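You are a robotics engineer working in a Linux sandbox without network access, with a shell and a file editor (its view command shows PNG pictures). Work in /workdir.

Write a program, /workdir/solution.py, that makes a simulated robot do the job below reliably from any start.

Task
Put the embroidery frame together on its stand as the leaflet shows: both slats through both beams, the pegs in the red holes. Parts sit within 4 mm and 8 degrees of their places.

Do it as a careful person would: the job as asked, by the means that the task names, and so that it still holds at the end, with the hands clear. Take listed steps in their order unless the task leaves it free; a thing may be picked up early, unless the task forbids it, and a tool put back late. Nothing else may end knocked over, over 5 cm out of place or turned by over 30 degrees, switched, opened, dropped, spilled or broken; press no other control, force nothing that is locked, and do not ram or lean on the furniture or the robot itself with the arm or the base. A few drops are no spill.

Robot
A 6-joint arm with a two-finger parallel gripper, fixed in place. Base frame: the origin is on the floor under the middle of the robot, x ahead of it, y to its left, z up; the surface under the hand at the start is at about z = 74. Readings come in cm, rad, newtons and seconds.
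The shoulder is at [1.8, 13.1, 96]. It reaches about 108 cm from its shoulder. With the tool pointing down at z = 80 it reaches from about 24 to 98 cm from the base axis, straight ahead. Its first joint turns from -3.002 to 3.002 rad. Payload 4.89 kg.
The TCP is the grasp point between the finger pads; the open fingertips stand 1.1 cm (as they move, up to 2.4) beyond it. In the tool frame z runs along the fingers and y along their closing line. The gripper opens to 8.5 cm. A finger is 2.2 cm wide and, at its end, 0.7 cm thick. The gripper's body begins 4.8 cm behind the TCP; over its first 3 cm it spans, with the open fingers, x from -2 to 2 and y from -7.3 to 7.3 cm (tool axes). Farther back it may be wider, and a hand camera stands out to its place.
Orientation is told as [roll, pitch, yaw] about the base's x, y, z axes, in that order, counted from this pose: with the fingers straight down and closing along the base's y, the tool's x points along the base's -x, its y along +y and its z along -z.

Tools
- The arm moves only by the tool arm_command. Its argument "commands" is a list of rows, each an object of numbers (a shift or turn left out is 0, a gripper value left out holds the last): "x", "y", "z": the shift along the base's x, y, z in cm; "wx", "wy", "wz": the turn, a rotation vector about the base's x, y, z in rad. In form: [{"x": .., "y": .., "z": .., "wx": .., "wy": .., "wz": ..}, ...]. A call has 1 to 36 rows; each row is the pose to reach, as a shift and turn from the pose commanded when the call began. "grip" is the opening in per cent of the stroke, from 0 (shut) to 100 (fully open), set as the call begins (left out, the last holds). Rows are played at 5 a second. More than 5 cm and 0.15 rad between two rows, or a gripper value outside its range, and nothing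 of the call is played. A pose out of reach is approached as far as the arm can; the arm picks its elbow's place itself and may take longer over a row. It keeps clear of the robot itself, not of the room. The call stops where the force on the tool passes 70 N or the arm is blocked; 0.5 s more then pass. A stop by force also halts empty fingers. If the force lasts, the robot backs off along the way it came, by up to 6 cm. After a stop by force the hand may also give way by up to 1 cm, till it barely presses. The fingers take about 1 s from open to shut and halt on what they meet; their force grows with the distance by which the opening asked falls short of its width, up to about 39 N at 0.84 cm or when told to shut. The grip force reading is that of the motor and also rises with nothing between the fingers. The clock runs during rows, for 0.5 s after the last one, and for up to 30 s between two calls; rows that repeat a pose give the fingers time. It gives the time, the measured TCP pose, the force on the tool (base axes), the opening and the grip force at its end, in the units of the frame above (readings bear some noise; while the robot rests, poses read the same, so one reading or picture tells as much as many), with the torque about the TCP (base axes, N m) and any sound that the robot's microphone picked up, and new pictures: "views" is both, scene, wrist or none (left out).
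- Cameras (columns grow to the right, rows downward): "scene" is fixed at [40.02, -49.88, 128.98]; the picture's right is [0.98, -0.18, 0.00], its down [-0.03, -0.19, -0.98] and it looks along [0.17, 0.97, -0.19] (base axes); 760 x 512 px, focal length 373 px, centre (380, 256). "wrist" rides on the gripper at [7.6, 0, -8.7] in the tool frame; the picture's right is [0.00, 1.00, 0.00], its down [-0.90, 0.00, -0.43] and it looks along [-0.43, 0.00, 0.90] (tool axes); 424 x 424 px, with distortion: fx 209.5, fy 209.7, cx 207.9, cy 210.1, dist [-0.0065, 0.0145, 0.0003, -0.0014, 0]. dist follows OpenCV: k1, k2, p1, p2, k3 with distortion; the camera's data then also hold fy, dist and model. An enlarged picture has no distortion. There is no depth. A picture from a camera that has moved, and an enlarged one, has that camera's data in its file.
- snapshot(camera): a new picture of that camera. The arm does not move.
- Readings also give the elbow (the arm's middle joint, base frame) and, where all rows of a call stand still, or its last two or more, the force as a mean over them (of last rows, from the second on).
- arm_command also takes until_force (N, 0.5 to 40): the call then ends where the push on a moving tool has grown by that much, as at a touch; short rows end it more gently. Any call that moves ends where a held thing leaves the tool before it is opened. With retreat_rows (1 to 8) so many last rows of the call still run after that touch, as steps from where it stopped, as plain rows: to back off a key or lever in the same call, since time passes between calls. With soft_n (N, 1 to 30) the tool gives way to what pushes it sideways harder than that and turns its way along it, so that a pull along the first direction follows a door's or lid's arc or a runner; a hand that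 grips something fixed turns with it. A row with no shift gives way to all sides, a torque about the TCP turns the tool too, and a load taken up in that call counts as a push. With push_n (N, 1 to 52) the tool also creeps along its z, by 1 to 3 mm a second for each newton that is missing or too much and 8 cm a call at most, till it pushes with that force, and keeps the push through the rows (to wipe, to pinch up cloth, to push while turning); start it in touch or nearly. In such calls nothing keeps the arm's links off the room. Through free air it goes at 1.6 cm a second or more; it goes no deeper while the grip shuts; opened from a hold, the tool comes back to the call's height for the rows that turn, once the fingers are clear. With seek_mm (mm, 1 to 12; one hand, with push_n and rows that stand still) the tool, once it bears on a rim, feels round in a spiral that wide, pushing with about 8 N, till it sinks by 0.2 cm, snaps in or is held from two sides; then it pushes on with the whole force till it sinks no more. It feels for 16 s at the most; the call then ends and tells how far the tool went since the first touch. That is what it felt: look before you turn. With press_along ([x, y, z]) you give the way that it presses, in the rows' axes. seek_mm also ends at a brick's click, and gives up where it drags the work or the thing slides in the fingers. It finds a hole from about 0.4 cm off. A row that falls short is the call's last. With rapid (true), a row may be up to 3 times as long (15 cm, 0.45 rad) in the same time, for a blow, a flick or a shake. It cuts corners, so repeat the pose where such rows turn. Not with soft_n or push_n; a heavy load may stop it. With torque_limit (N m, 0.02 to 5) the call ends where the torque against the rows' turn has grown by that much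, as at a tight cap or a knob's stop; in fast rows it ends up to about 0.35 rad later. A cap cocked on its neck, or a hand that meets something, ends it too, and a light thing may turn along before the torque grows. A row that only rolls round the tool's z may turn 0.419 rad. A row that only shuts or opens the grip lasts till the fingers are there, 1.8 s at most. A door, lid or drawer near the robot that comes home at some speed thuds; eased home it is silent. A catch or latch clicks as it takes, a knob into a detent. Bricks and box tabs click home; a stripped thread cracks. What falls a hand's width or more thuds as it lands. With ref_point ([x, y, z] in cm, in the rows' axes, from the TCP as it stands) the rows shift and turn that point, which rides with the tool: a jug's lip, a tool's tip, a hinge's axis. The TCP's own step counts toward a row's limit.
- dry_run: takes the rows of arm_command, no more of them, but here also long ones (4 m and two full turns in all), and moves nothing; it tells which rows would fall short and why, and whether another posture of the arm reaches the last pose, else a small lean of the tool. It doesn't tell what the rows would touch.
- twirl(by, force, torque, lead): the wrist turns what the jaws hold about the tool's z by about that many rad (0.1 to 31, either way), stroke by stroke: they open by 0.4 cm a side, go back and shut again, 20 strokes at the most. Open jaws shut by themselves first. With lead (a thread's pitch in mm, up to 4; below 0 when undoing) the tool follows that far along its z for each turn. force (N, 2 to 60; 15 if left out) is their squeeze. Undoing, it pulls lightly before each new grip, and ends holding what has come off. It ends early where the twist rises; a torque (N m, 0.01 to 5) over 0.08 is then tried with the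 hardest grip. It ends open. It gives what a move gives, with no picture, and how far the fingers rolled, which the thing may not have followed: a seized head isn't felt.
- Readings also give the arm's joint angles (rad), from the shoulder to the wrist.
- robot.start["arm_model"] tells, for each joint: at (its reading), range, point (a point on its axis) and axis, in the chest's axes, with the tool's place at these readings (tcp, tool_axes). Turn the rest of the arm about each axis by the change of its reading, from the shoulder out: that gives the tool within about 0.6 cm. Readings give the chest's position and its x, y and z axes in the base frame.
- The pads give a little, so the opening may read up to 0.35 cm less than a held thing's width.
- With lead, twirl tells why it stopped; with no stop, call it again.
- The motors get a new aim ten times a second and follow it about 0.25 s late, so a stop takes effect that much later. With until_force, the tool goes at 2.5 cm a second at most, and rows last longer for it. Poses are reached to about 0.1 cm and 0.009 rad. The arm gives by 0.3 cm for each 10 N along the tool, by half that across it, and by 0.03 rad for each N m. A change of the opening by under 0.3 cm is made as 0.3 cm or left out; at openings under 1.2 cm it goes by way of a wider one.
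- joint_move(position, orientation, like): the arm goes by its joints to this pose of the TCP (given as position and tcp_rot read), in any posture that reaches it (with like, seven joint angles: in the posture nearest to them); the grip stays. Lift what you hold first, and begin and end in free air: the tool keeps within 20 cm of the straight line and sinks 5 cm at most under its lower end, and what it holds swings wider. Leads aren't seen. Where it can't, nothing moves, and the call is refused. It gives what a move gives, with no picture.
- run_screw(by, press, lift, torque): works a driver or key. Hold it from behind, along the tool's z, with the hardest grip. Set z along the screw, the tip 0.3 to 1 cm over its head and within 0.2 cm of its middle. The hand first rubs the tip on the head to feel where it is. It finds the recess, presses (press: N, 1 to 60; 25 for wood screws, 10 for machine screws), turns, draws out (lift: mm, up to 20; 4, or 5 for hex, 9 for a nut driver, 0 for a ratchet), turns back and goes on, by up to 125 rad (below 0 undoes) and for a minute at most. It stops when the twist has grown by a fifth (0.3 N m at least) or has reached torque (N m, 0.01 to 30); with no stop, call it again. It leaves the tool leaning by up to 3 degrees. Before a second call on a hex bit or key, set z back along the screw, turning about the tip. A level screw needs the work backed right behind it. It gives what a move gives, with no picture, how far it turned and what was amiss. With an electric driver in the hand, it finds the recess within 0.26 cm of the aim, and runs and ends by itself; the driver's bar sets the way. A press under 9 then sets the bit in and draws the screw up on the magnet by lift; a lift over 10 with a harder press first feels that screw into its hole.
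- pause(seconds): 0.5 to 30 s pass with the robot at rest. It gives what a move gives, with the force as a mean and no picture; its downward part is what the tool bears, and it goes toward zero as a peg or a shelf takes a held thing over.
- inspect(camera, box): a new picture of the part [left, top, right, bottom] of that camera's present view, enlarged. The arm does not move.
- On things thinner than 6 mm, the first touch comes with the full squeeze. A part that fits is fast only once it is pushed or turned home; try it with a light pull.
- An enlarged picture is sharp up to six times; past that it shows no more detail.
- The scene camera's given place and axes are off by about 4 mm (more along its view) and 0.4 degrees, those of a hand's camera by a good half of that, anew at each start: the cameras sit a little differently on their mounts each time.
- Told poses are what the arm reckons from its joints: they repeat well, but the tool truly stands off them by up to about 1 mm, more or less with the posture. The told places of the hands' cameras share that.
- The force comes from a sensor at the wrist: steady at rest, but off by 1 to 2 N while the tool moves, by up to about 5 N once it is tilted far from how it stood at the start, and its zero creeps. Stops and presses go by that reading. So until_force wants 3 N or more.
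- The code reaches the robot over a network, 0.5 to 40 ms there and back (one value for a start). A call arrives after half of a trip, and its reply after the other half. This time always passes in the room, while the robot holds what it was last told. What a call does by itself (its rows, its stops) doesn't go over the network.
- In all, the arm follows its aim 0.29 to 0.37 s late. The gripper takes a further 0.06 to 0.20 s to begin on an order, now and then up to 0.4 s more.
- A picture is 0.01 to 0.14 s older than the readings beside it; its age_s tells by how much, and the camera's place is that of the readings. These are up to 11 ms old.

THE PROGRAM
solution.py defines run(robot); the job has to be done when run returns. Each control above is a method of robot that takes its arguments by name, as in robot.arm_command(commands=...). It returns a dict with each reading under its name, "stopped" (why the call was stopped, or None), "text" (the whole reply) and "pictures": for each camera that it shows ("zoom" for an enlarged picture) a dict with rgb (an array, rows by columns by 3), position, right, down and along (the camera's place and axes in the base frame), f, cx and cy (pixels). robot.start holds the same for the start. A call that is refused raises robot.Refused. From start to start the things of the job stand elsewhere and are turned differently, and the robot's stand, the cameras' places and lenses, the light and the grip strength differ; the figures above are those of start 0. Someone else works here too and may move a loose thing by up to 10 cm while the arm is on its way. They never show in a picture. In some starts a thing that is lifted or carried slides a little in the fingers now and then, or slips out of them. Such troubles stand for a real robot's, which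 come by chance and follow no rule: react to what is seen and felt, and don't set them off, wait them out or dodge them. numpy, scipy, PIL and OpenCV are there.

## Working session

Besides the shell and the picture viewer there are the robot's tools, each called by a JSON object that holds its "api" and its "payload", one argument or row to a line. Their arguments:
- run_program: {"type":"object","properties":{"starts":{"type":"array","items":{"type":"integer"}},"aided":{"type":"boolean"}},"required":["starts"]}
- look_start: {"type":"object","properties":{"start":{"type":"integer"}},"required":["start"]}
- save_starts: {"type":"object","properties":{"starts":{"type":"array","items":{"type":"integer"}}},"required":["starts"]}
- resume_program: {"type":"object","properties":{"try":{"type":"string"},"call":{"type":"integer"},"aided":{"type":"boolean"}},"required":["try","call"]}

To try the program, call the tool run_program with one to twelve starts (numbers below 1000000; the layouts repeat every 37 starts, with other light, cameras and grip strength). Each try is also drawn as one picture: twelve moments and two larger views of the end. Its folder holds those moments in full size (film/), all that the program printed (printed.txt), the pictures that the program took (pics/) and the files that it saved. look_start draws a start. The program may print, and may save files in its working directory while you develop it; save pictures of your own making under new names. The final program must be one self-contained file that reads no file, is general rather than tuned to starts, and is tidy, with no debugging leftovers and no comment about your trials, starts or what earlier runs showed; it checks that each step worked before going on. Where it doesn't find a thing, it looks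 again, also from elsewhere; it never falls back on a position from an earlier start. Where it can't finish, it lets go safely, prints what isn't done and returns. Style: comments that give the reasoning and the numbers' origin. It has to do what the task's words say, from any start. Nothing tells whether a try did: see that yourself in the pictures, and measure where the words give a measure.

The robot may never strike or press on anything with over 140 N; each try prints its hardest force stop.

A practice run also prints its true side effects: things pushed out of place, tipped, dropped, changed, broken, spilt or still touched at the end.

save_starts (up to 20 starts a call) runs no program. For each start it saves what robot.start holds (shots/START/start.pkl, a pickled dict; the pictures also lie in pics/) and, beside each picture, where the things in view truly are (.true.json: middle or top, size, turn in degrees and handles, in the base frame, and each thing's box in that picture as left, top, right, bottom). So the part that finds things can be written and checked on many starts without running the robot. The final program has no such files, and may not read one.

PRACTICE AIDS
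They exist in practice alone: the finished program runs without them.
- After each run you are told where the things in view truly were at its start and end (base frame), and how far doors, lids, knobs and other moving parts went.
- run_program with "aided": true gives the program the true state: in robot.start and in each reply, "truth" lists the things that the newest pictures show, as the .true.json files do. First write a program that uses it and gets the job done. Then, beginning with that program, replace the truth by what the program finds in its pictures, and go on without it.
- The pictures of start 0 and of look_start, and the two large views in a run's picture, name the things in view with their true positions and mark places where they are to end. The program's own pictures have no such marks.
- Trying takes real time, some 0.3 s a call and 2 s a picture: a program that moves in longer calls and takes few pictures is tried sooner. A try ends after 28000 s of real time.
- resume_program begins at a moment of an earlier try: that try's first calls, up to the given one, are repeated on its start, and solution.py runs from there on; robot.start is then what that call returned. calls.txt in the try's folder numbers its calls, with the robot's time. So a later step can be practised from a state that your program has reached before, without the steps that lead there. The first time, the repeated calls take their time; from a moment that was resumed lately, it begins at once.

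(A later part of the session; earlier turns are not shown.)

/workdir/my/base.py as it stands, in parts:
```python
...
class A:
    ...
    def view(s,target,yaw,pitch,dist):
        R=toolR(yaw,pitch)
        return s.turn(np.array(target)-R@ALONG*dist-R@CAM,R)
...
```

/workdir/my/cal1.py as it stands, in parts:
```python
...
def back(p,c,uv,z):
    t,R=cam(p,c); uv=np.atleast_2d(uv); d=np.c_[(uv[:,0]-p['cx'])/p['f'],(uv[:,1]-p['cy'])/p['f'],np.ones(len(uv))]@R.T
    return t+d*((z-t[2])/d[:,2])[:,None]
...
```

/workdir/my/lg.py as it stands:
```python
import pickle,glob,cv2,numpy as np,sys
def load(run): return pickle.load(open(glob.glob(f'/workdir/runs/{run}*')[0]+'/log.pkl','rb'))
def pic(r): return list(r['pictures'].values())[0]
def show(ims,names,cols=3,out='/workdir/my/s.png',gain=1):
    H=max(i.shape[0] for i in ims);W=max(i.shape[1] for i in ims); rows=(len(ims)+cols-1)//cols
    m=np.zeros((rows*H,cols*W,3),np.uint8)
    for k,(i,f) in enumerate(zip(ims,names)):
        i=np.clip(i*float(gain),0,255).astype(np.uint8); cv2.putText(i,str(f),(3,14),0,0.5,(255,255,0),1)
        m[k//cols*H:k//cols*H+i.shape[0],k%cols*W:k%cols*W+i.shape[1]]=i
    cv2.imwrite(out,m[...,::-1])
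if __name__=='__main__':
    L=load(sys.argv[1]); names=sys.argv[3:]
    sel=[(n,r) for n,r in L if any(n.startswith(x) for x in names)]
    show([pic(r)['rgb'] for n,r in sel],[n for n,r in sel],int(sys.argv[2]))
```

View /workdir/my/s.png

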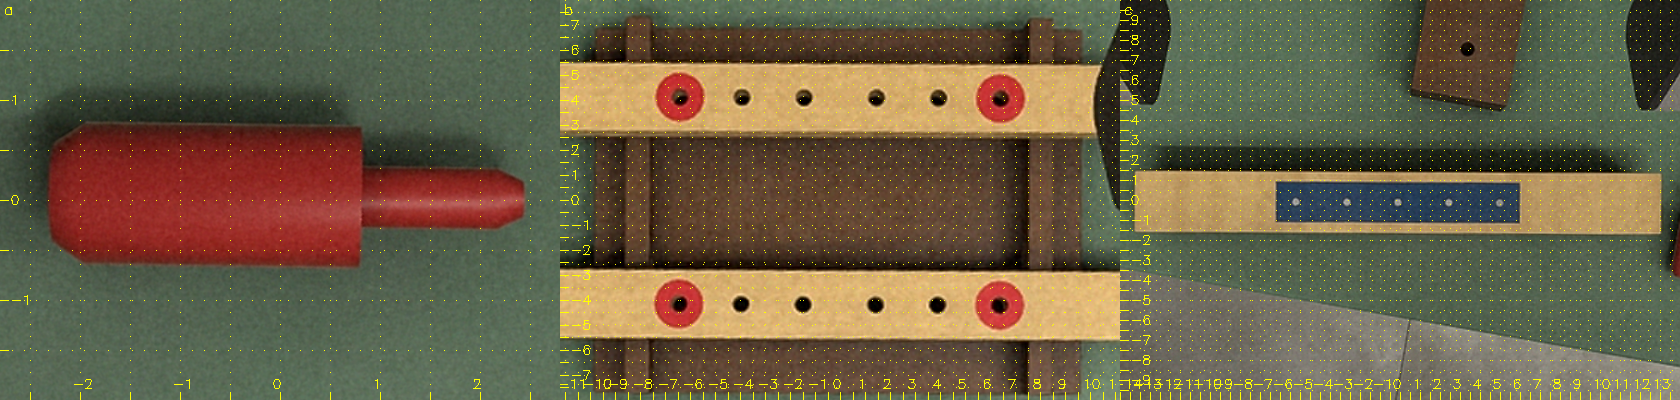

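```bash
mkdir -p /workdir/src; cd /workdir/src; cat > 10_geom.py <<'E'
import itertools

import cv2
import numpy as np
from scipy.ndimage import gaussian_filter1d
from scipy.spatial.transform import Rotation

# ----------------------------------------------------------------------------
# Geometry. Lengths are cm, angles rad, and a pose is a 4 x 4 matrix.
# ----------------------------------------------------------------------------

EX, EY, UP = np.eye(3)


def unit(v):
    return np.asarray(v, float) / max(np.linalg.norm(v), 1e-12)


def heading(angle):
    return np.array([np.cos(angle), np.sin(angle), 0.0])


def bearing(v):
    return np.arctan2(v[1], v[0])


def rot(rotvec):
    return cv2.Rodrigues(np.asarray(rotvec, float))[0]


def rotvec(matrix):
    return Rotation.from_matrix(matrix[:3, :3]).as_rotvec()


def pose(position=(0, 0, 0), rotation=np.eye(3)):
    t = np.eye(4)
    t[:3, :3], t[:3, 3] = rotation, position
    return t


def flat_pose(position, yaw):
    return pose(position, rot(yaw * UP))


def inverse(t):
    return pose(-t[:3, 3] @ t[:3, :3], t[:3, :3].T)


def apply(t, points):
    return np.asarray(points, float) @ t[:3, :3].T + t[:3, 3]


def shifted(t, shift):
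    return pose(t[:3, 3] + shift, t[:3, :3])


def nudged(t, step):
    """The pose after a shift and a turn (six numbers) in its own axes."""
    return t @ pose(step[:3], rot(step[3:]))


def turn_between(a, b):
    """The shortest rotation that takes direction a to direction b."""
    axis = np.cross(a, b)
    return rot(unit(axis) * np.arctan2(np.linalg.norm(axis), np.dot(a, b)))


def distance(a, b):
    return np.linalg.norm(a[:3, 3] - b[:3, 3])


def angle_between(a, b):
    return np.linalg.norm(rotvec(a[:3, :3].T @ b[:3, :3]))


def corners(box):
    """A box is ((x0, x1), (y0, y1), (z0, z1))."""
    return np.array(list(itertools.product(*box)), float)


E
cat > 20_shapes.py <<'E'
# ----------------------------------------------------------------------------
# The kit. All sizes were measured in enlarged pictures of the hand camera.
# ----------------------------------------------------------------------------

OTHER, GREEN, WOOD, BROWN, RED, BLUE, WHITE, HAND = range(8)

TABLE_Z = 74.0
BEAM_HALF = np.array([13.0, 1.5, 1.55])
SLAT_HALF = np.array([15.0, 1.3, 0.4])
CRADLE_Y = 8.4          # the beams lie this far to either side of the stand's middle
CRADLE_FLOOR = 4.0      # above the table; the cradles' walls are 1.2 higher
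CRADLE_WALL = 1.2
SLOT_X = 8.1            # slots from the beam's middle, at half its height
RING_X = 6.2            # red holes from the slat's middle
PEG_RADIUS = 0.7
PEG_HEAD = 3.05
PEG_PIN = 1.6


class Patch:
    """A convex piece of one colour; its outline is what a picture is matched to."""

    def __init__(self, colour, points, rounding=0.0, painted=False):
        self.colour, self.points = colour, np.asarray(points, float)
        self.rounding = rounding    # radius of its edges, around the points
        self.painted = painted      # lies on the top face and shows from above only


class Shape:
    """How a kind of thing looks (patches) and what room it takes (boxes)."""

    def __init__(self, name, patches, boxes):
        self.name, self.patches, self.boxes = name, patches, np.array(boxes, float)
        self.points = np.vstack([p.points for p in patches])


def circle(radius, count=40):
    return radius * np.array([heading(a) for a in np.arange(count) * 2 * np.pi / count])


def rounded_box(colour, box, radius):
    return Patch(colour, corners(np.array(box) + [radius, -radius]), radius)


def bar(stations):
    """Corners of cross sections (x, half width, half height) along a bar."""
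    return np.vstack([corners(((x,), (-w, w), (-h, h))) for x, w, h in stations])


def turned(stations):
    """Points on circles (x, radius) about the x axis."""
    return np.vstack([np.roll(circle(r), 1, axis=1) + x * EX for x, r in stations])


def centred(half):
    return [(-h, h) for h in half]


# Long things run along their x. Sections in between keep an outline whole when
# one end of a held bar lies behind the camera.
BEAM = Shape("beam", [
    Patch(WOOD, bar([(x, *BEAM_HALF[1:]) for x in np.linspace(-13, 13, 5)])),
    Patch(BLUE, corners(((-6, 6), (-1, 1), (BEAM_HALF[2] + 0.05,))), painted=True),
], [centred(BEAM_HALF)])

SLAT = Shape("slat", [
    Patch(WOOD, bar([(x, *SLAT_HALF[1:]) for x in np.linspace(-13.8, 13.8, 7)]
                    + [(x, 0.95, 0.22) for x in (-15, 15)])),
    *[Patch(RED, circle(0.94) + (x, 0, 0.41), painted=True) for x in (-RING_X, RING_X)],
], [centred(SLAT_HALF)])

# A peg's origin is at its shoulder, and its pin points along x.
PEG = Shape("peg", [
    Patch(RED, turned([(-PEG_HEAD, 0.47), (0.3 - PEG_HEAD, PEG_RADIUS), (0, PEG_RADIUS)])),
    Patch(RED, turned([(0, 0.3), (PEG_PIN - 0.25, 0.3), (PEG_PIN, 0.18)])),
], [((-PEG_HEAD, 0), (-0.7, 0.7), (-0.7, 0.7)), ((0, PEG_PIN), (-0.3, 0.3), (-0.3, 0.3))])

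# The things below have their origin on the table. The beams run along the stand's x.
STAND_PLATE = ((-14.8, 14.8), (-11.5, 11.5), (0, 1.6))
STAND_POSTS = [(sorted((11.1 * a, 14.05 * a)), (y - 2.5, y + 2.5), (1.6, CRADLE_FLOOR + CRADLE_WALL))
               for a in (-1, 1) for y in (-CRADLE_Y, CRADLE_Y)]
STAND = Shape("stand", [rounded_box(BROWN, STAND_PLATE, 0.25)]
              + [rounded_box(BROWN, post, 0.05) for post in STAND_POSTS],
              [STAND_PLATE] + STAND_POSTS)

BLOCK_BOX = ((-10, 10), (-2.5, 2.5), (0, 2))
BLOCK = Shape("peg block", [rounded_box(BROWN, BLOCK_BOX, 0.02)], [BLOCK_BOX])

REST_BOXES = [((-10, 10), (-7.5, 7.5), (0, 0.9))] + [
    ((x - 0.45, x + 0.45), (-7.3, 7.3), (0.9, 1.9)) for x in (-7.9, 7.9)]
REST = Shape("slat rest", [rounded_box(BROWN, box, 0.05) for box in REST_BOXES], REST_BOXES)

# The leaflet leans back by 30 degrees from its front edge (x); y points to its back.
LEAFLET = Shape("leaflet", [
    Patch(WHITE, [(x, y, z) for x in (-20.6, 20.6) for y, z in ((0, 0), (15, 25.6))]),
], [((-20.6, 20.6), (15 * k / 10, 18), (2.56 * k, 2.56 * (k + 1))) for k in range(10)])


class Thing:
    def __init__(self, shape, place):
        self.shape, self.pose = shape, place

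    @property
    def position(self):
        return self.pose[:3, 3]

    @property
    def axis(self):
        return self.pose[:3, 0]

    def points(self):
        return apply(self.pose, self.shape.points)

    def gap_to(self, points):
        """Each point's distance from the thing, below 0 inside it."""
        local = apply(inverse(self.pose), points)[:, None]
        out = np.maximum(self.shape.boxes[:, :, 0] - local, local - self.shape.boxes[:, :, 1])
        return (np.linalg.norm(np.maximum(out, 0), axis=2) + np.minimum(out.max(2), 0)).min(1)


# ----------------------------------------------------------------------------
# The hand, in the tool's axes: the maker's figures, and the rest from pictures.
# ----------------------------------------------------------------------------

FULL_GAP = 8.53
CAMERA = pose((7.576, 0, -8.718),
              np.array([[0, 1, 0], unit([-0.903, 0, -0.43]), unit([-0.43, 0, 0.903])]).T)


def fingertip(gap):
    """How far the tips stand beyond the TCP: the fingers swing on 5.7 cm links."""
    return np.sqrt(5.715 ** 2 - (gap / 2 - 0.5) ** 2) - 3.25


def hand_pieces(gap):
    """Corner sets of the convex pieces of both fingers and the palm."""
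    tip, pad = fingertip(gap), gap / 2
    finger = [
        np.vstack([corners(((-1.1, 1.1), (pad, pad + 0.7), (tip,))),
                   corners(((-1.1, 1.1), (pad, pad + 1.3), (tip - 1.0, tip - 3.8)))]),
        np.vstack([corners(((-1.4, 1.4), (pad, pad + 1.6), (tip - 3.8,))),
                   corners(((-1.4, 1.4), (pad, pad + 3.2), (tip - 5.6,)))]),
        np.vstack([corners(((-2.0, 2.0), (pad, pad + 1.4), (tip - 4.2,))),
                   corners(((-1.4, 1.4), (pad, pad + 3.2), (tip - 5.6,))),
                   corners(((-2.0, 2.0), (0.5, 6.2 + 0.13 * gap), (-8.0, -9.5)))]),
    ]
    palm = corners(((-2.0, 2.0), (-3.0, 3.0), (-4.8, -9.5)))
    return finger + [piece * (1, -1, 1) for piece in finger] + [palm]


E
cat > 30_vision.py <<'E'
# ----------------------------------------------------------------------------
# Seeing
# ----------------------------------------------------------------------------

def log_chroma(rgb):
    logs = np.log(cv2.GaussianBlur(rgb.astype(np.float32), (0, 0), 0.8) + 6)
    return logs[..., [0, 2]] - logs[..., [1]]


def white_balance(rgb):
    """(Chroma of grey, brightness of the table), from the green table top; or None."""
    chroma = log_chroma(rgb)
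    green = (chroma[..., 0] < -0.1) & (chroma[..., 1] < -0.02) & (rgb[..., 1] > 35)
    if green.sum() < 3000:
        return None
    # In any light, grey lies this far from the table's green.
    return np.median(chroma[green], axis=0) + (0.23, 0.14), np.median(rgb[green][:, 1])


def classify(rgb, balance):
    """Each pixel's material, by its hue around grey, which shade hardly changes."""
    grey, table = balance
    chroma = log_chroma(rgb) - grey
    hue = np.degrees(np.arctan2(chroma[..., 1], chroma[..., 0]))
    strength = np.linalg.norm(chroma, axis=2)
    light = cv2.GaussianBlur(rgb[..., 1], (0, 0), 0.8) / table
    labels = np.full(hue.shape, OTHER, np.uint8)
    labels[(strength < 0.13) & (light > 1.25)] = WHITE
    labels[(hue < -112) & (strength > 0.09)] = GREEN
    labels[(hue > -92) & (hue < -54) & (strength > 0.17)] = WOOD
    labels[(hue >= -54) & (hue < -18) & (strength > 0.1)] = BROWN
    labels[(hue >= -54) & (hue < -40) & (strength > 0.17) & (light > 1.15)] = WOOD
    labels[(hue > -22) & (hue < 16) & (strength > 0.5)] = RED
    labels[(hue > 105) & (hue < 165) & (strength > 0.22)] = BLUE
    return labels


class Lens:
    """A camera's true seat and white balance, shared by all its pictures."""

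    def __init__(self, seat):
        self.seat, self.balance = seat, None


class View:
    """A picture without distortion, and the pose of what carried the camera."""

    def __init__(self, picture, lens, carrier, gap=None):
        self.lens, self.carrier = lens, carrier
        self.rgb = np.asarray(picture["rgb"], np.float32)
        self.f, self.centre = picture["f"], np.array([picture["cx"], picture["cy"]])
        self.size = np.array(self.rgb.shape[1::-1])
        self.labels = classify(self.rgb, lens.balance)
        for piece in hand_pieces(gap) if gap is not None else ():
            uv = self.pixels(apply(inverse(lens.seat), piece))
            outline = cv2.convexHull(np.clip(uv, -2e4, 2e4).astype(np.int32))
            cv2.fillConvexPoly(self.labels, outline, HAND)
            cv2.polylines(self.labels, [outline], True, HAND, int(0.02 * self.f))

    @property
    def camera(self):
        return self.carrier @ self.lens.seat

    def pixels(self, local):
        return self.centre + self.f * local[..., :2] / np.maximum(local[..., 2:], 0.5)

    def project(self, points):
        return self.pixels(apply(inverse(self.camera), points))

    def on_plane(self, uv, z):
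        """Where the rays of these pixels meet the level z."""
        uv = np.atleast_2d(uv)
        rays = np.c_[(uv - self.centre) / self.f, np.ones(len(uv))] @ self.camera[:3, :3].T
        eye = self.camera[:3, 3]
        return eye + rays * ((z - eye[2]) / np.minimum(rays[:, 2], -1e-3))[:, None]

    def label_at(self, uv):
        """What lies outside the picture counts as hidden by the hand."""
        ij = np.rint(uv).astype(int)
        inside = ((ij >= 0) & (ij < self.size)).all(-1)
        ij = np.clip(ij, 0, self.size - 1)
        return np.where(inside, self.labels[ij[..., 1], ij[..., 0]], HAND)


def within(outline, uv, margin=0.0):
    """Which pixels lie inside a convex outline, or less than margin outside it."""
    sides = np.roll(outline, -1, axis=0) - outline
    normals = sides[:, ::-1] * (1, -1) / (np.linalg.norm(sides, axis=1)[:, None] + 1e-9)
    return (uv @ normals.T - (outline * normals).sum(1)).max(1) < margin


def outline_samples(view, thing):
    """Points on a thing's visible outlines: (own coordinates, pixel, normal, rounding, colour)."""
    to_camera = inverse(view.camera) @ thing.pose
    from_above = inverse(to_camera)[2, 3] > thing.shape.points[:, 2].max()
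    outlines = []
    for patch in thing.shape.patches:
        points = patch.points[apply(to_camera, patch.points)[:, 2] > 1.0]
        if len(points) > 2 and (from_above or not patch.painted):
            uv = view.pixels(apply(to_camera, points))
            order = cv2.convexHull(uv.astype(np.float32), returnPoints=False)[:, 0]
            if len(order) > 2:
                outlines.append((patch, points[order], uv[order]))
    samples = []
    for patch, points, uv in outlines:
        sides = np.roll(uv, -1, axis=0) - uv
        lengths = np.linalg.norm(sides, axis=1) + 1e-9
        ends = np.cumsum(lengths)
        along = np.arange(0.5, ends[-1], np.clip(ends[-1] / 60, 2.0, 6.0))
        side = np.searchsorted(ends, along)
        share = (1 - (ends[side] - along) / lengths[side])[:, None]
        # Even steps in the picture are even steps of 1 / depth.
        nearness = 1 / apply(to_camera, points)[:, 2:]
        a, b = (1 - share) * nearness[side], share * np.roll(nearness, -1, axis=0)[side]
        own = (a * points[side] + b * np.roll(points, -1, axis=0)[side]) / (a + b)
        normal = (sides[:, ::-1] * (1, -1) / lengths[:, None])[side]
        rounding = patch.rounding * view.f * (a + b)[:, 0]
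        at = uv[side] + share * sides[side] + normal * rounding[:, None]
        keep = np.all([view.label_at(at + k * normal) != HAND for k in (-4, 4)], axis=0)
        for other, _, other_uv in outlines:
            if other is not patch and other.colour == patch.colour:
                keep &= ~within(other_uv, at + 2 * normal, other.rounding * view.f * nearness.mean())
        samples.append((own[keep], at[keep], normal[keep], rounding[keep],
                        np.full(keep.sum(), patch.colour)))
    return [np.concatenate(column) for column in zip(*samples)]


def find_edges(view, at, normal, colour, reach):
    """For each outline sample, how many pixels out its colour truly ends; NaN if nowhere near."""
    half = int(np.ceil(reach)) + 6
    steps = np.arange(-half, half + 1)
    labels = view.label_at(at[:, None] + steps[:, None] * normal[:, None])
    own = np.cumsum(labels == colour[:, None], axis=1)
    foreign = np.cumsum((labels != colour[:, None]) & (labels != HAND), axis=1)
    # Three pixels of the colour on the inner side, three of another on the outer.
    k = np.arange(4, len(steps) - 4)
    quality = own[:, k] - own[:, k - 3] + foreign[:, k + 3] - foreign[:, k]
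    best = np.argmax(quality - 1.5 * np.abs(steps[k]) / half, axis=1)
    found = quality[np.arange(len(at)), best] >= 5
    rough = steps[k][best] + 0.5
    # The steepest change from the inner to the outer colour places the edge within a pixel.
    fine = np.arange(-5, 5.01, 0.5)
    tangent = normal[:, ::-1] * (1, -1)
    line = at[:, None] + (rough[:, None] + fine)[..., None] * normal[:, None]
    profile = sum(cv2.remap(view.rgb, (line + s * tangent[:, None]).astype(np.float32), None,
                            cv2.INTER_LINEAR, borderMode=cv2.BORDER_REPLICATE) for s in (-1, 0, 1))
    change = profile[:, -6:-2].mean(1) - profile[:, 2:6].mean(1)
    slope = gaussian_filter1d(np.einsum("nsc,nc->ns", profile, change), 1.4, axis=1, order=1)
    peak = 5 + np.argmax(slope[:, 5:-5], axis=1)
    before, top, after = (slope[np.arange(len(at)), peak + s] for s in (-1, 0, 1))
    found &= (top >= before) & (top >= after)
    offset = rough + fine[peak] + 0.25 * (before - after) / np.minimum(before - 2 * top + after, -1e-9)
    return np.where(found & (np.abs(offset) < reach + 1), offset, np.nan)


class Edges:
    """The edges of one thing found in one view, and how they change with its pose."""

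    def __init__(self, view, thing, reach):
        self.view, self.thing, self.expected, self.own = view, thing, 0, np.zeros((0, 3))
        self.scale = view.f / np.linalg.norm(thing.position - view.camera[:3, 3])  # pixels a cm
        samples = outline_samples(view, thing)
        if samples and len(samples[0]):
            own, at, normal, rounding, colour = samples
            self.scale = view.f / np.median(apply(inverse(view.camera) @ thing.pose, own)[:, 2])
            offset = find_edges(view, at, normal, colour, max(reach * self.scale, 1.5))
            ok = ~np.isnan(offset)
            self.expected, self.own, self.normal = len(own), own[ok], normal[ok]
            self.seen = ((at * normal).sum(1) + offset - rounding)[ok]

    def misfit(self):
        """Pixels off, and their change with a nudge of the thing and of the camera."""
        to_camera = inverse(self.view.camera) @ self.thing.pose
        local = apply(to_camera, self.own)
        off = (self.view.pixels(local) * self.normal).sum(1) - self.seen
        pull = np.c_[self.normal, -(self.normal * local[:, :2]).sum(1) / local[:, 2]]
        pull *= self.view.f / local[:, 2:]
        own_pull = pull @ to_camera[:3, :3]
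        return off, np.c_[own_pull, np.cross(self.own, own_pull)], -np.c_[pull, np.cross(local, pull)]


def fit(things, views, slack, reaches=(0.6, 0.3, 0.15, 0.1), lens=None):
    """Move things till their outlines match the views; gives the share of outline that does.

    slack tells how far each of a thing's six freedoms is expected to be off, and the
    reaches how far (cm) an edge is looked for in each round. With a lens, that
    camera's seat is adjusted as well.
    """
    starts = [thing.pose for thing in things] + ([CAMERA] if lens else [])
    # The hand's camera is said to be off by some 2.5 mm and 0.25 degrees.
    stiffness = 1 / np.r_[np.tile(slack, len(things)), [0.25] * 3 + [0.004] * 3 if lens else []] ** 2
    for reach in reaches:
        edges = [(k, Edges(view, thing, reach)) for k, thing in enumerate(things) for view in views]
        for _ in range(4):
            now = [thing.pose for thing in things] + ([lens.seat] if lens else [])
            moved = [inverse(a) @ b for a, b in zip(starts, now)]
            normal = np.diag(stiffness)
            right = -stiffness * np.concatenate([np.r_[m[:3, 3], rotvec(m)] for m in moved])
            for k, found in edges:
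                if len(found.own):
                    off, by_thing, by_camera = found.misfit()
                    rows = np.zeros((len(off), len(stiffness)))
                    rows[:, 6 * k:6 * k + 6] = by_thing
                    if lens:
                        rows[:, -6:] = by_camera
                    # Neighbouring samples err alike, so each counts as good to a pixel only.
                    weights = 1 / (1 + (off / max(0.25 * reach * found.scale, 0.5)) ** 2)
                    normal += rows.T @ (rows * weights[:, None])
                    right -= rows.T @ (weights * off)
            step = np.linalg.solve(normal, right).reshape(-1, 6)
            for thing, change in zip(things, step):
                thing.pose = nudged(thing.pose, change)
            if lens:
                lens.seat = nudged(lens.seat, step[-1])
    matched = sum((np.abs(e.misfit()[0]) < max(0.05 * e.scale, 1.0)).sum() for _, e in edges if len(e.own))
    return matched / max(sum(e.expected for _, e in edges), 20)


E
cat > ../my/dev.py <<'E'
import sys,glob,pickle; sys.path.insert(0,'/workdir/my')
from lg import load,pic,show
def lib(upto='99'):
    return ''.join(open(f).read() for f in sorted(glob.glob('/workdir/src/[0-9]*.py')) if f.split('/')[-1][:2]<=upto)
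exec(compile(lib(),'lib','exec'))
def tcp(r): return pose(r['position'],Rotation.from_euler('xyz',r['tcp_rot']).as_matrix()@np.diag([-1.,1,-1]))
def mkview(r,lens):
    p=pic(r)
    if lens.balance is None: lens.balance=white_balance(p['rgb'])
    return View(p,lens,tcp(r['arm']),r['arm']['finger_gap'])
PAL=np.array([[90,90,90],[0,140,0],[240,200,100],[110,60,20],[255,0,0],[0,0,255],[255,255,255],[0,0,0]],np.uint8)
def draw(v,things,reach=0.1,lab=False):
    im=PAL[v.labels].copy() if lab else np.clip(v.rgb*1.3,0,255).astype(np.uint8)
    if not lab: im[v.labels==HAND]=im[v.labels==HAND]//2+np.array([40,0,60],np.uint8)
    for t in things:
        s=outline_samples(v,t)
        if not s or not len(s[0]): continue
        own,at,n,r,c=s; off=find_edges(v,at,n,c,max(1.5,reach*v.f/np.linalg.norm(t.position-v.camera[:3,3])))
        for a,o in zip(at,off): cv2.circle(im,(int(a[0]*16),int(a[1]*16)),16,(255,0,255) if np.isnan(o) else (0,255,255) if abs(o)<1 else (255,255,0),-1,cv2.LINE_AA,4)
    return im
def desc(T): return '%s yaw %.2f tilt %s'%(np.round(T[:3,3],3),np.degrees(bearing(T[:3,0])),np.round(np.degrees(T[2,:2]),2))
E
cat > ../my/t1.py <<'E'
from dev import *
import time
LL=dict(load('006')); lens=Lens(CAMERA.copy())
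V={n:mkview(r,lens) for n,r in LL.items() if not n.startswith('sg')}
sl=[Thing(SLAT,flat_pose(p,np.radians(-56))) for p in ([69.6,9.7,76.3],[76.3,14.1,76.3])]
t=time.time(); print(fit(sl,[V[f'cal{k}'] for k in range(9)],[1,1,.3,.02,.02,.1],lens=lens),time.time()-t); d=inverse(CAMERA)@lens.seat; print(d[:3,3],rotvec(d)); 
for s in sl: print(desc(s.pose))
for k in range(9):
    s=Thing(SLAT,sl[0].pose); q=fit([s],[V[f'cal{k}']],[1,1,.3,.02,.02,.1]); print(k,round(q,2),desc(s.pose))
st=Thing(STAND,flat_pose([51.2,35,74],np.radians(45)))
for k in range(4):
    s=Thing(STAND,st.pose); q=fit([s],[V[f'stand{k}']],[1,1,.3,.02,.02,.1]); print('stand',k,round(q,2),desc(s.pose))
    if k<3:
        q=fit([s],[v for n,v in V.items() if n.startswith(f'cr{k}')],[1,1,.3,.02,.02,.1]); print('   cr',k,round(q,2),desc(s.pose))
st.pose=s.pose
b=Thing(BEAM,flat_pose([40,66.2,75.55],np.radians(46))); print(fit([b],[V['slotA'],V['beamside']],[1,1,.3,.02,.02,.1]),desc(b.pose))
ns=['cal0','cal5','stand0','stand1','cr0_11','cr1_-1-1','slotA','g35']
show([draw(V[n],sl+[st,b]) for n in ns]+[draw(V[n],[],lab=True) for n in ('cal5','stand1','cr1_-1-1','slotA')],ns+list('abcd'),4)
E
cd ../my; python3 t1.py
```

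```text
0.9403681617837698 0.2388465404510498
[-0.01929479  0.27174138 -0.33024203] [ 0.00021817 -0.00129318  0.00160374]
[69.497  9.777 76.23 ] yaw -56.58 tilt [-0.01 -0.91]
[76.189 14.192 76.205] yaw -56.57 tilt [-0.08  1.15]
0 0.96 [69.494  9.78  76.242] yaw -56.68 tilt [-0.12 -2.23]
1 0.99 [69.524  9.748 76.252] yaw -56.57 tilt [-0.04 -2.15]
2 0.97 [69.47   9.75  76.212] yaw -56.54 tilt [-0.23 -2.38]
3 0.98 [69.469  9.774 76.229] yaw -56.54 tilt [-0.2  -2.04]
4 0.92 [69.483  9.746 76.248] yaw -56.56 tilt [-0.15 -0.33]
5 0.8 [69.519  9.771 76.265] yaw -56.60 tilt [-0.03 -0.25]
6 0.95 [69.495  9.789 76.227] yaw -56.65 tilt [-0.11 -0.83]
7 0.98 [69.553  9.799 76.131] yaw -56.49 tilt [0.06 1.02]
8 0.99 [69.527  9.789 76.158] yaw -56.62 tilt [0.09 1.52]
stand 0 0.98 [51.11  35.03  74.353] yaw 44.56 tilt [-0.25  0.07]
   cr 0 0.88 [51.114 35.084 74.375] yaw 44.60 tilt [-0.04  0.05]
stand 1 0.74 [51.103 35.053 74.383] yaw 44.74 tilt [0.08 0.09]
   cr 1 0.62 [51.221 35.207 74.366] yaw 44.75 tilt [-0.15  0.13]
stand 2 0.57 [51.33  34.673 74.167] yaw 44.27 tilt [-0.6  0.7]
   cr 2 0.44 [51.382 34.722 74.179] yaw 44.60 tilt [-0.27  0.54]
stand 3 0.59 [51.115 34.994 74.37 ] yaw 44.78 tilt [-0.2   0.82]
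0.6487252124645893 [39.689 66.267 75.691] yaw 45.11 tilt [-0.68 -1.27]
```

View /workdir/my/s.png

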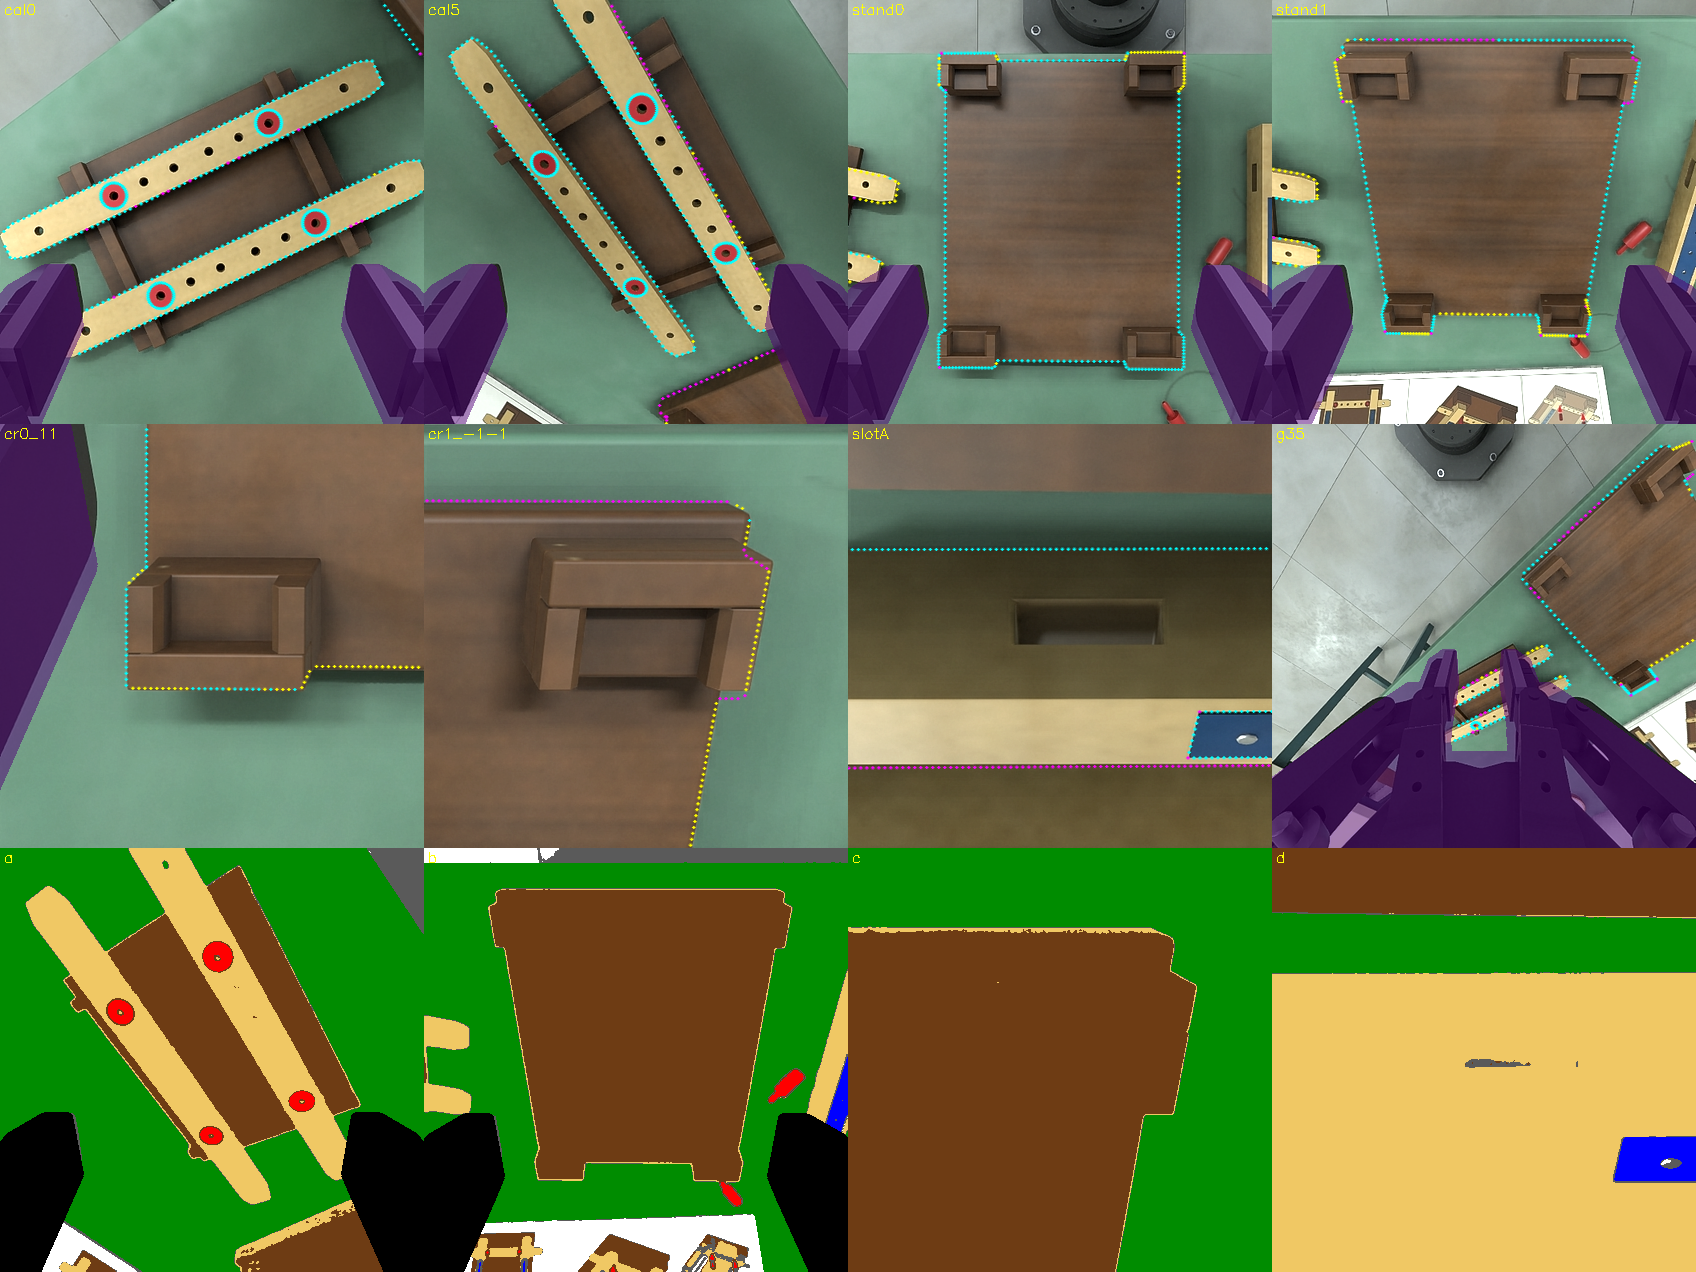

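```bash
cd /workdir/my; python3 - <<'E'
import re
f='/workdir/src/30_vision.py'; s=open(f).read()
s=s.replace("""    own = np.cumsum(labels == colour[:, None], axis=1)
    foreign = np.cumsum((labels != colour[:, None]) & (labels != HAND), axis=1)
""","""    # At a glancing angle the brown varnish mirrors the table and turns the hue of wood.
    alike = (labels == colour[:, None]) | ((labels == WOOD) & (colour[:, None] == BROWN))
    own, foreign = np.cumsum(alike, axis=1), np.cumsum(~alike & (labels != HAND), axis=1)
""")
open(f,'w').write(s)
E
cat > dims.py <<'E'
from dev import *
def dimfit(mk,d0,names,T,views,lens=None,extra=(),reaches=(0.3,0.15,0.1,0.06),slack=(1,1,1,.05,.05,.1)):
    d=np.array(d0,float); th=Thing(mk(d),T)
    for reach in reaches:
        fit([th],views,slack,(reach,))
        rows=[];rhs=[]
        for v in views:
            e=Edges(v,th,reach)
            if not len(e.own): continue
            off,bt,bc=e.misfit(); cols=[]
            base=outline_samples(v,th); uv=v.project(apply(th.pose,e.own))
            for k in range(len(d)):
                d2=d.copy(); d2[k]+=0.02; s2=outline_samples(v,Thing(mk(d2),th.pose))
                j=np.argmin(np.linalg.norm(uv[:,None]-s2[1],axis=2)+20*np.linalg.norm(e.normal[:,None]-s2[2],axis=2),1)
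                i=np.argmin(np.linalg.norm(uv[:,None]-base[1],axis=2)+20*np.linalg.norm(e.normal[:,None]-base[2],axis=2),1)
                cols.append(np.clip(((s2[1][j]-base[1][i])*e.normal).sum(1)/0.02,-1.5*e.scale,1.5*e.scale))
            w=1/np.sqrt(1+(off/max(0.7,0.2*reach*e.scale))**2)
            rows.append(np.c_[np.array(cols).T,np.ones(len(off)),bt,bc]*w[:,None]); rhs.append(-off*w)
        A=np.vstack(rows); n=len(d); pr=np.r_[[1/0.2]*n,1,1/np.array(slack),[1/0.1]*3+[1/0.002]*3 if lens else [1e5]*6]
        x=np.linalg.lstsq(np.vstack([A,np.diag(pr)]),np.r_[np.concatenate(rhs),np.zeros(len(pr))],rcond=None)[0]
        d+=x[:n]; th=Thing(mk(d),nudged(th.pose,x[n+1:n+7]))
        if lens: lens.seat=nudged(lens.seat,x[-6:])
        sd=np.sqrt(np.diag(np.linalg.inv(A.T@A+np.diag(pr**2))))
        print(reach,dict(zip(names,np.round(d,3).tolist())),'bias',round(x[n],2),desc(th.pose),np.round(np.std(np.concatenate(rhs)),2), np.round((inverse(CAMERA)@lens.seat)[:3,3],2) if lens else '')
    print('sd',np.round(sd[:n],3))
    return th
if __name__=='__main__':
    LL=dict(load('006')); lens=Lens(nudged(CAMERA,[-0.02,0.27,-0.2,0.0002,-0.0013,0.0016]))
    V={n:mkview(r,lens) for n,r in LL.items() if not n.startswith('sg')}
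    def mk(d):
        pl=((-14.8,14.8),(-11.5,11.5),(0,d[0]))
        posts=[(sorted((d[1]*a,d[2]*a)),(y-2.55,y+2.55),(1.6,d[4])) for a in(-1,1) for y in(-d[3],d[3])]
        return Shape('s',[rounded_box(BROWN,pl,d[5])]+[rounded_box(BROWN,p,0.05) for p in posts],[pl])
    vs=[v for n,v in V.items() if n[:2] in('cr','st')]
    th=dimfit(mk,[1.8,11.2,14.05,8.45,5.2,0.25],'plate in out y top r'.split(),flat_pose([51.11,35.03,74],np.radians(44.56)),vs,lens)
    ns=['stand2','stand3','cr0_11','cr1_-1-1','cr2_1-1','cr2_-11','cr1_11','cr2_-1-1']
    show([draw(V[n],[th]) for n in ns],ns,4)
E
python3 dims.py
```

```text
0.3 {'plate': 1.923, 'in': 11.203, 'out': 14.171, 'y': 8.495, 'top': 5.052, 'r': 0.302} bias -0.01 [51.08  35.023 74.155] yaw 44.67 tilt [-0.17  0.01] 0.92 [ 0.04  0.32 -0.37]
0.15 {'plate': 1.915, 'in': 11.192, 'out': 14.171, 'y': 8.492, 'top': 5.014, 'r': 0.334} bias -0.06 [51.078 35.018 74.189] yaw 44.66 tilt [-0.16  0.02] 0.39 [ 0.05  0.33 -0.35]
0.1 {'plate': 1.901, 'in': 11.187, 'out': 14.168, 'y': 8.489, 'top': 4.989, 'r': 0.355} bias -0.05 [51.079 35.019 74.212] yaw 44.66 tilt [-0.16  0.03] 0.35 [ 0.06  0.34 -0.34]
0.06 {'plate': 1.891, 'in': 11.185, 'out': 14.167, 'y': 8.487, 'top': 4.974, 'r': 0.364} bias -0.06 [51.079 35.019 74.225] yaw 44.66 tilt [-0.16  0.02] 0.34 [ 0.06  0.34 -0.33]
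sd [0.034 0.01  0.009 0.007 0.026 0.035]
```

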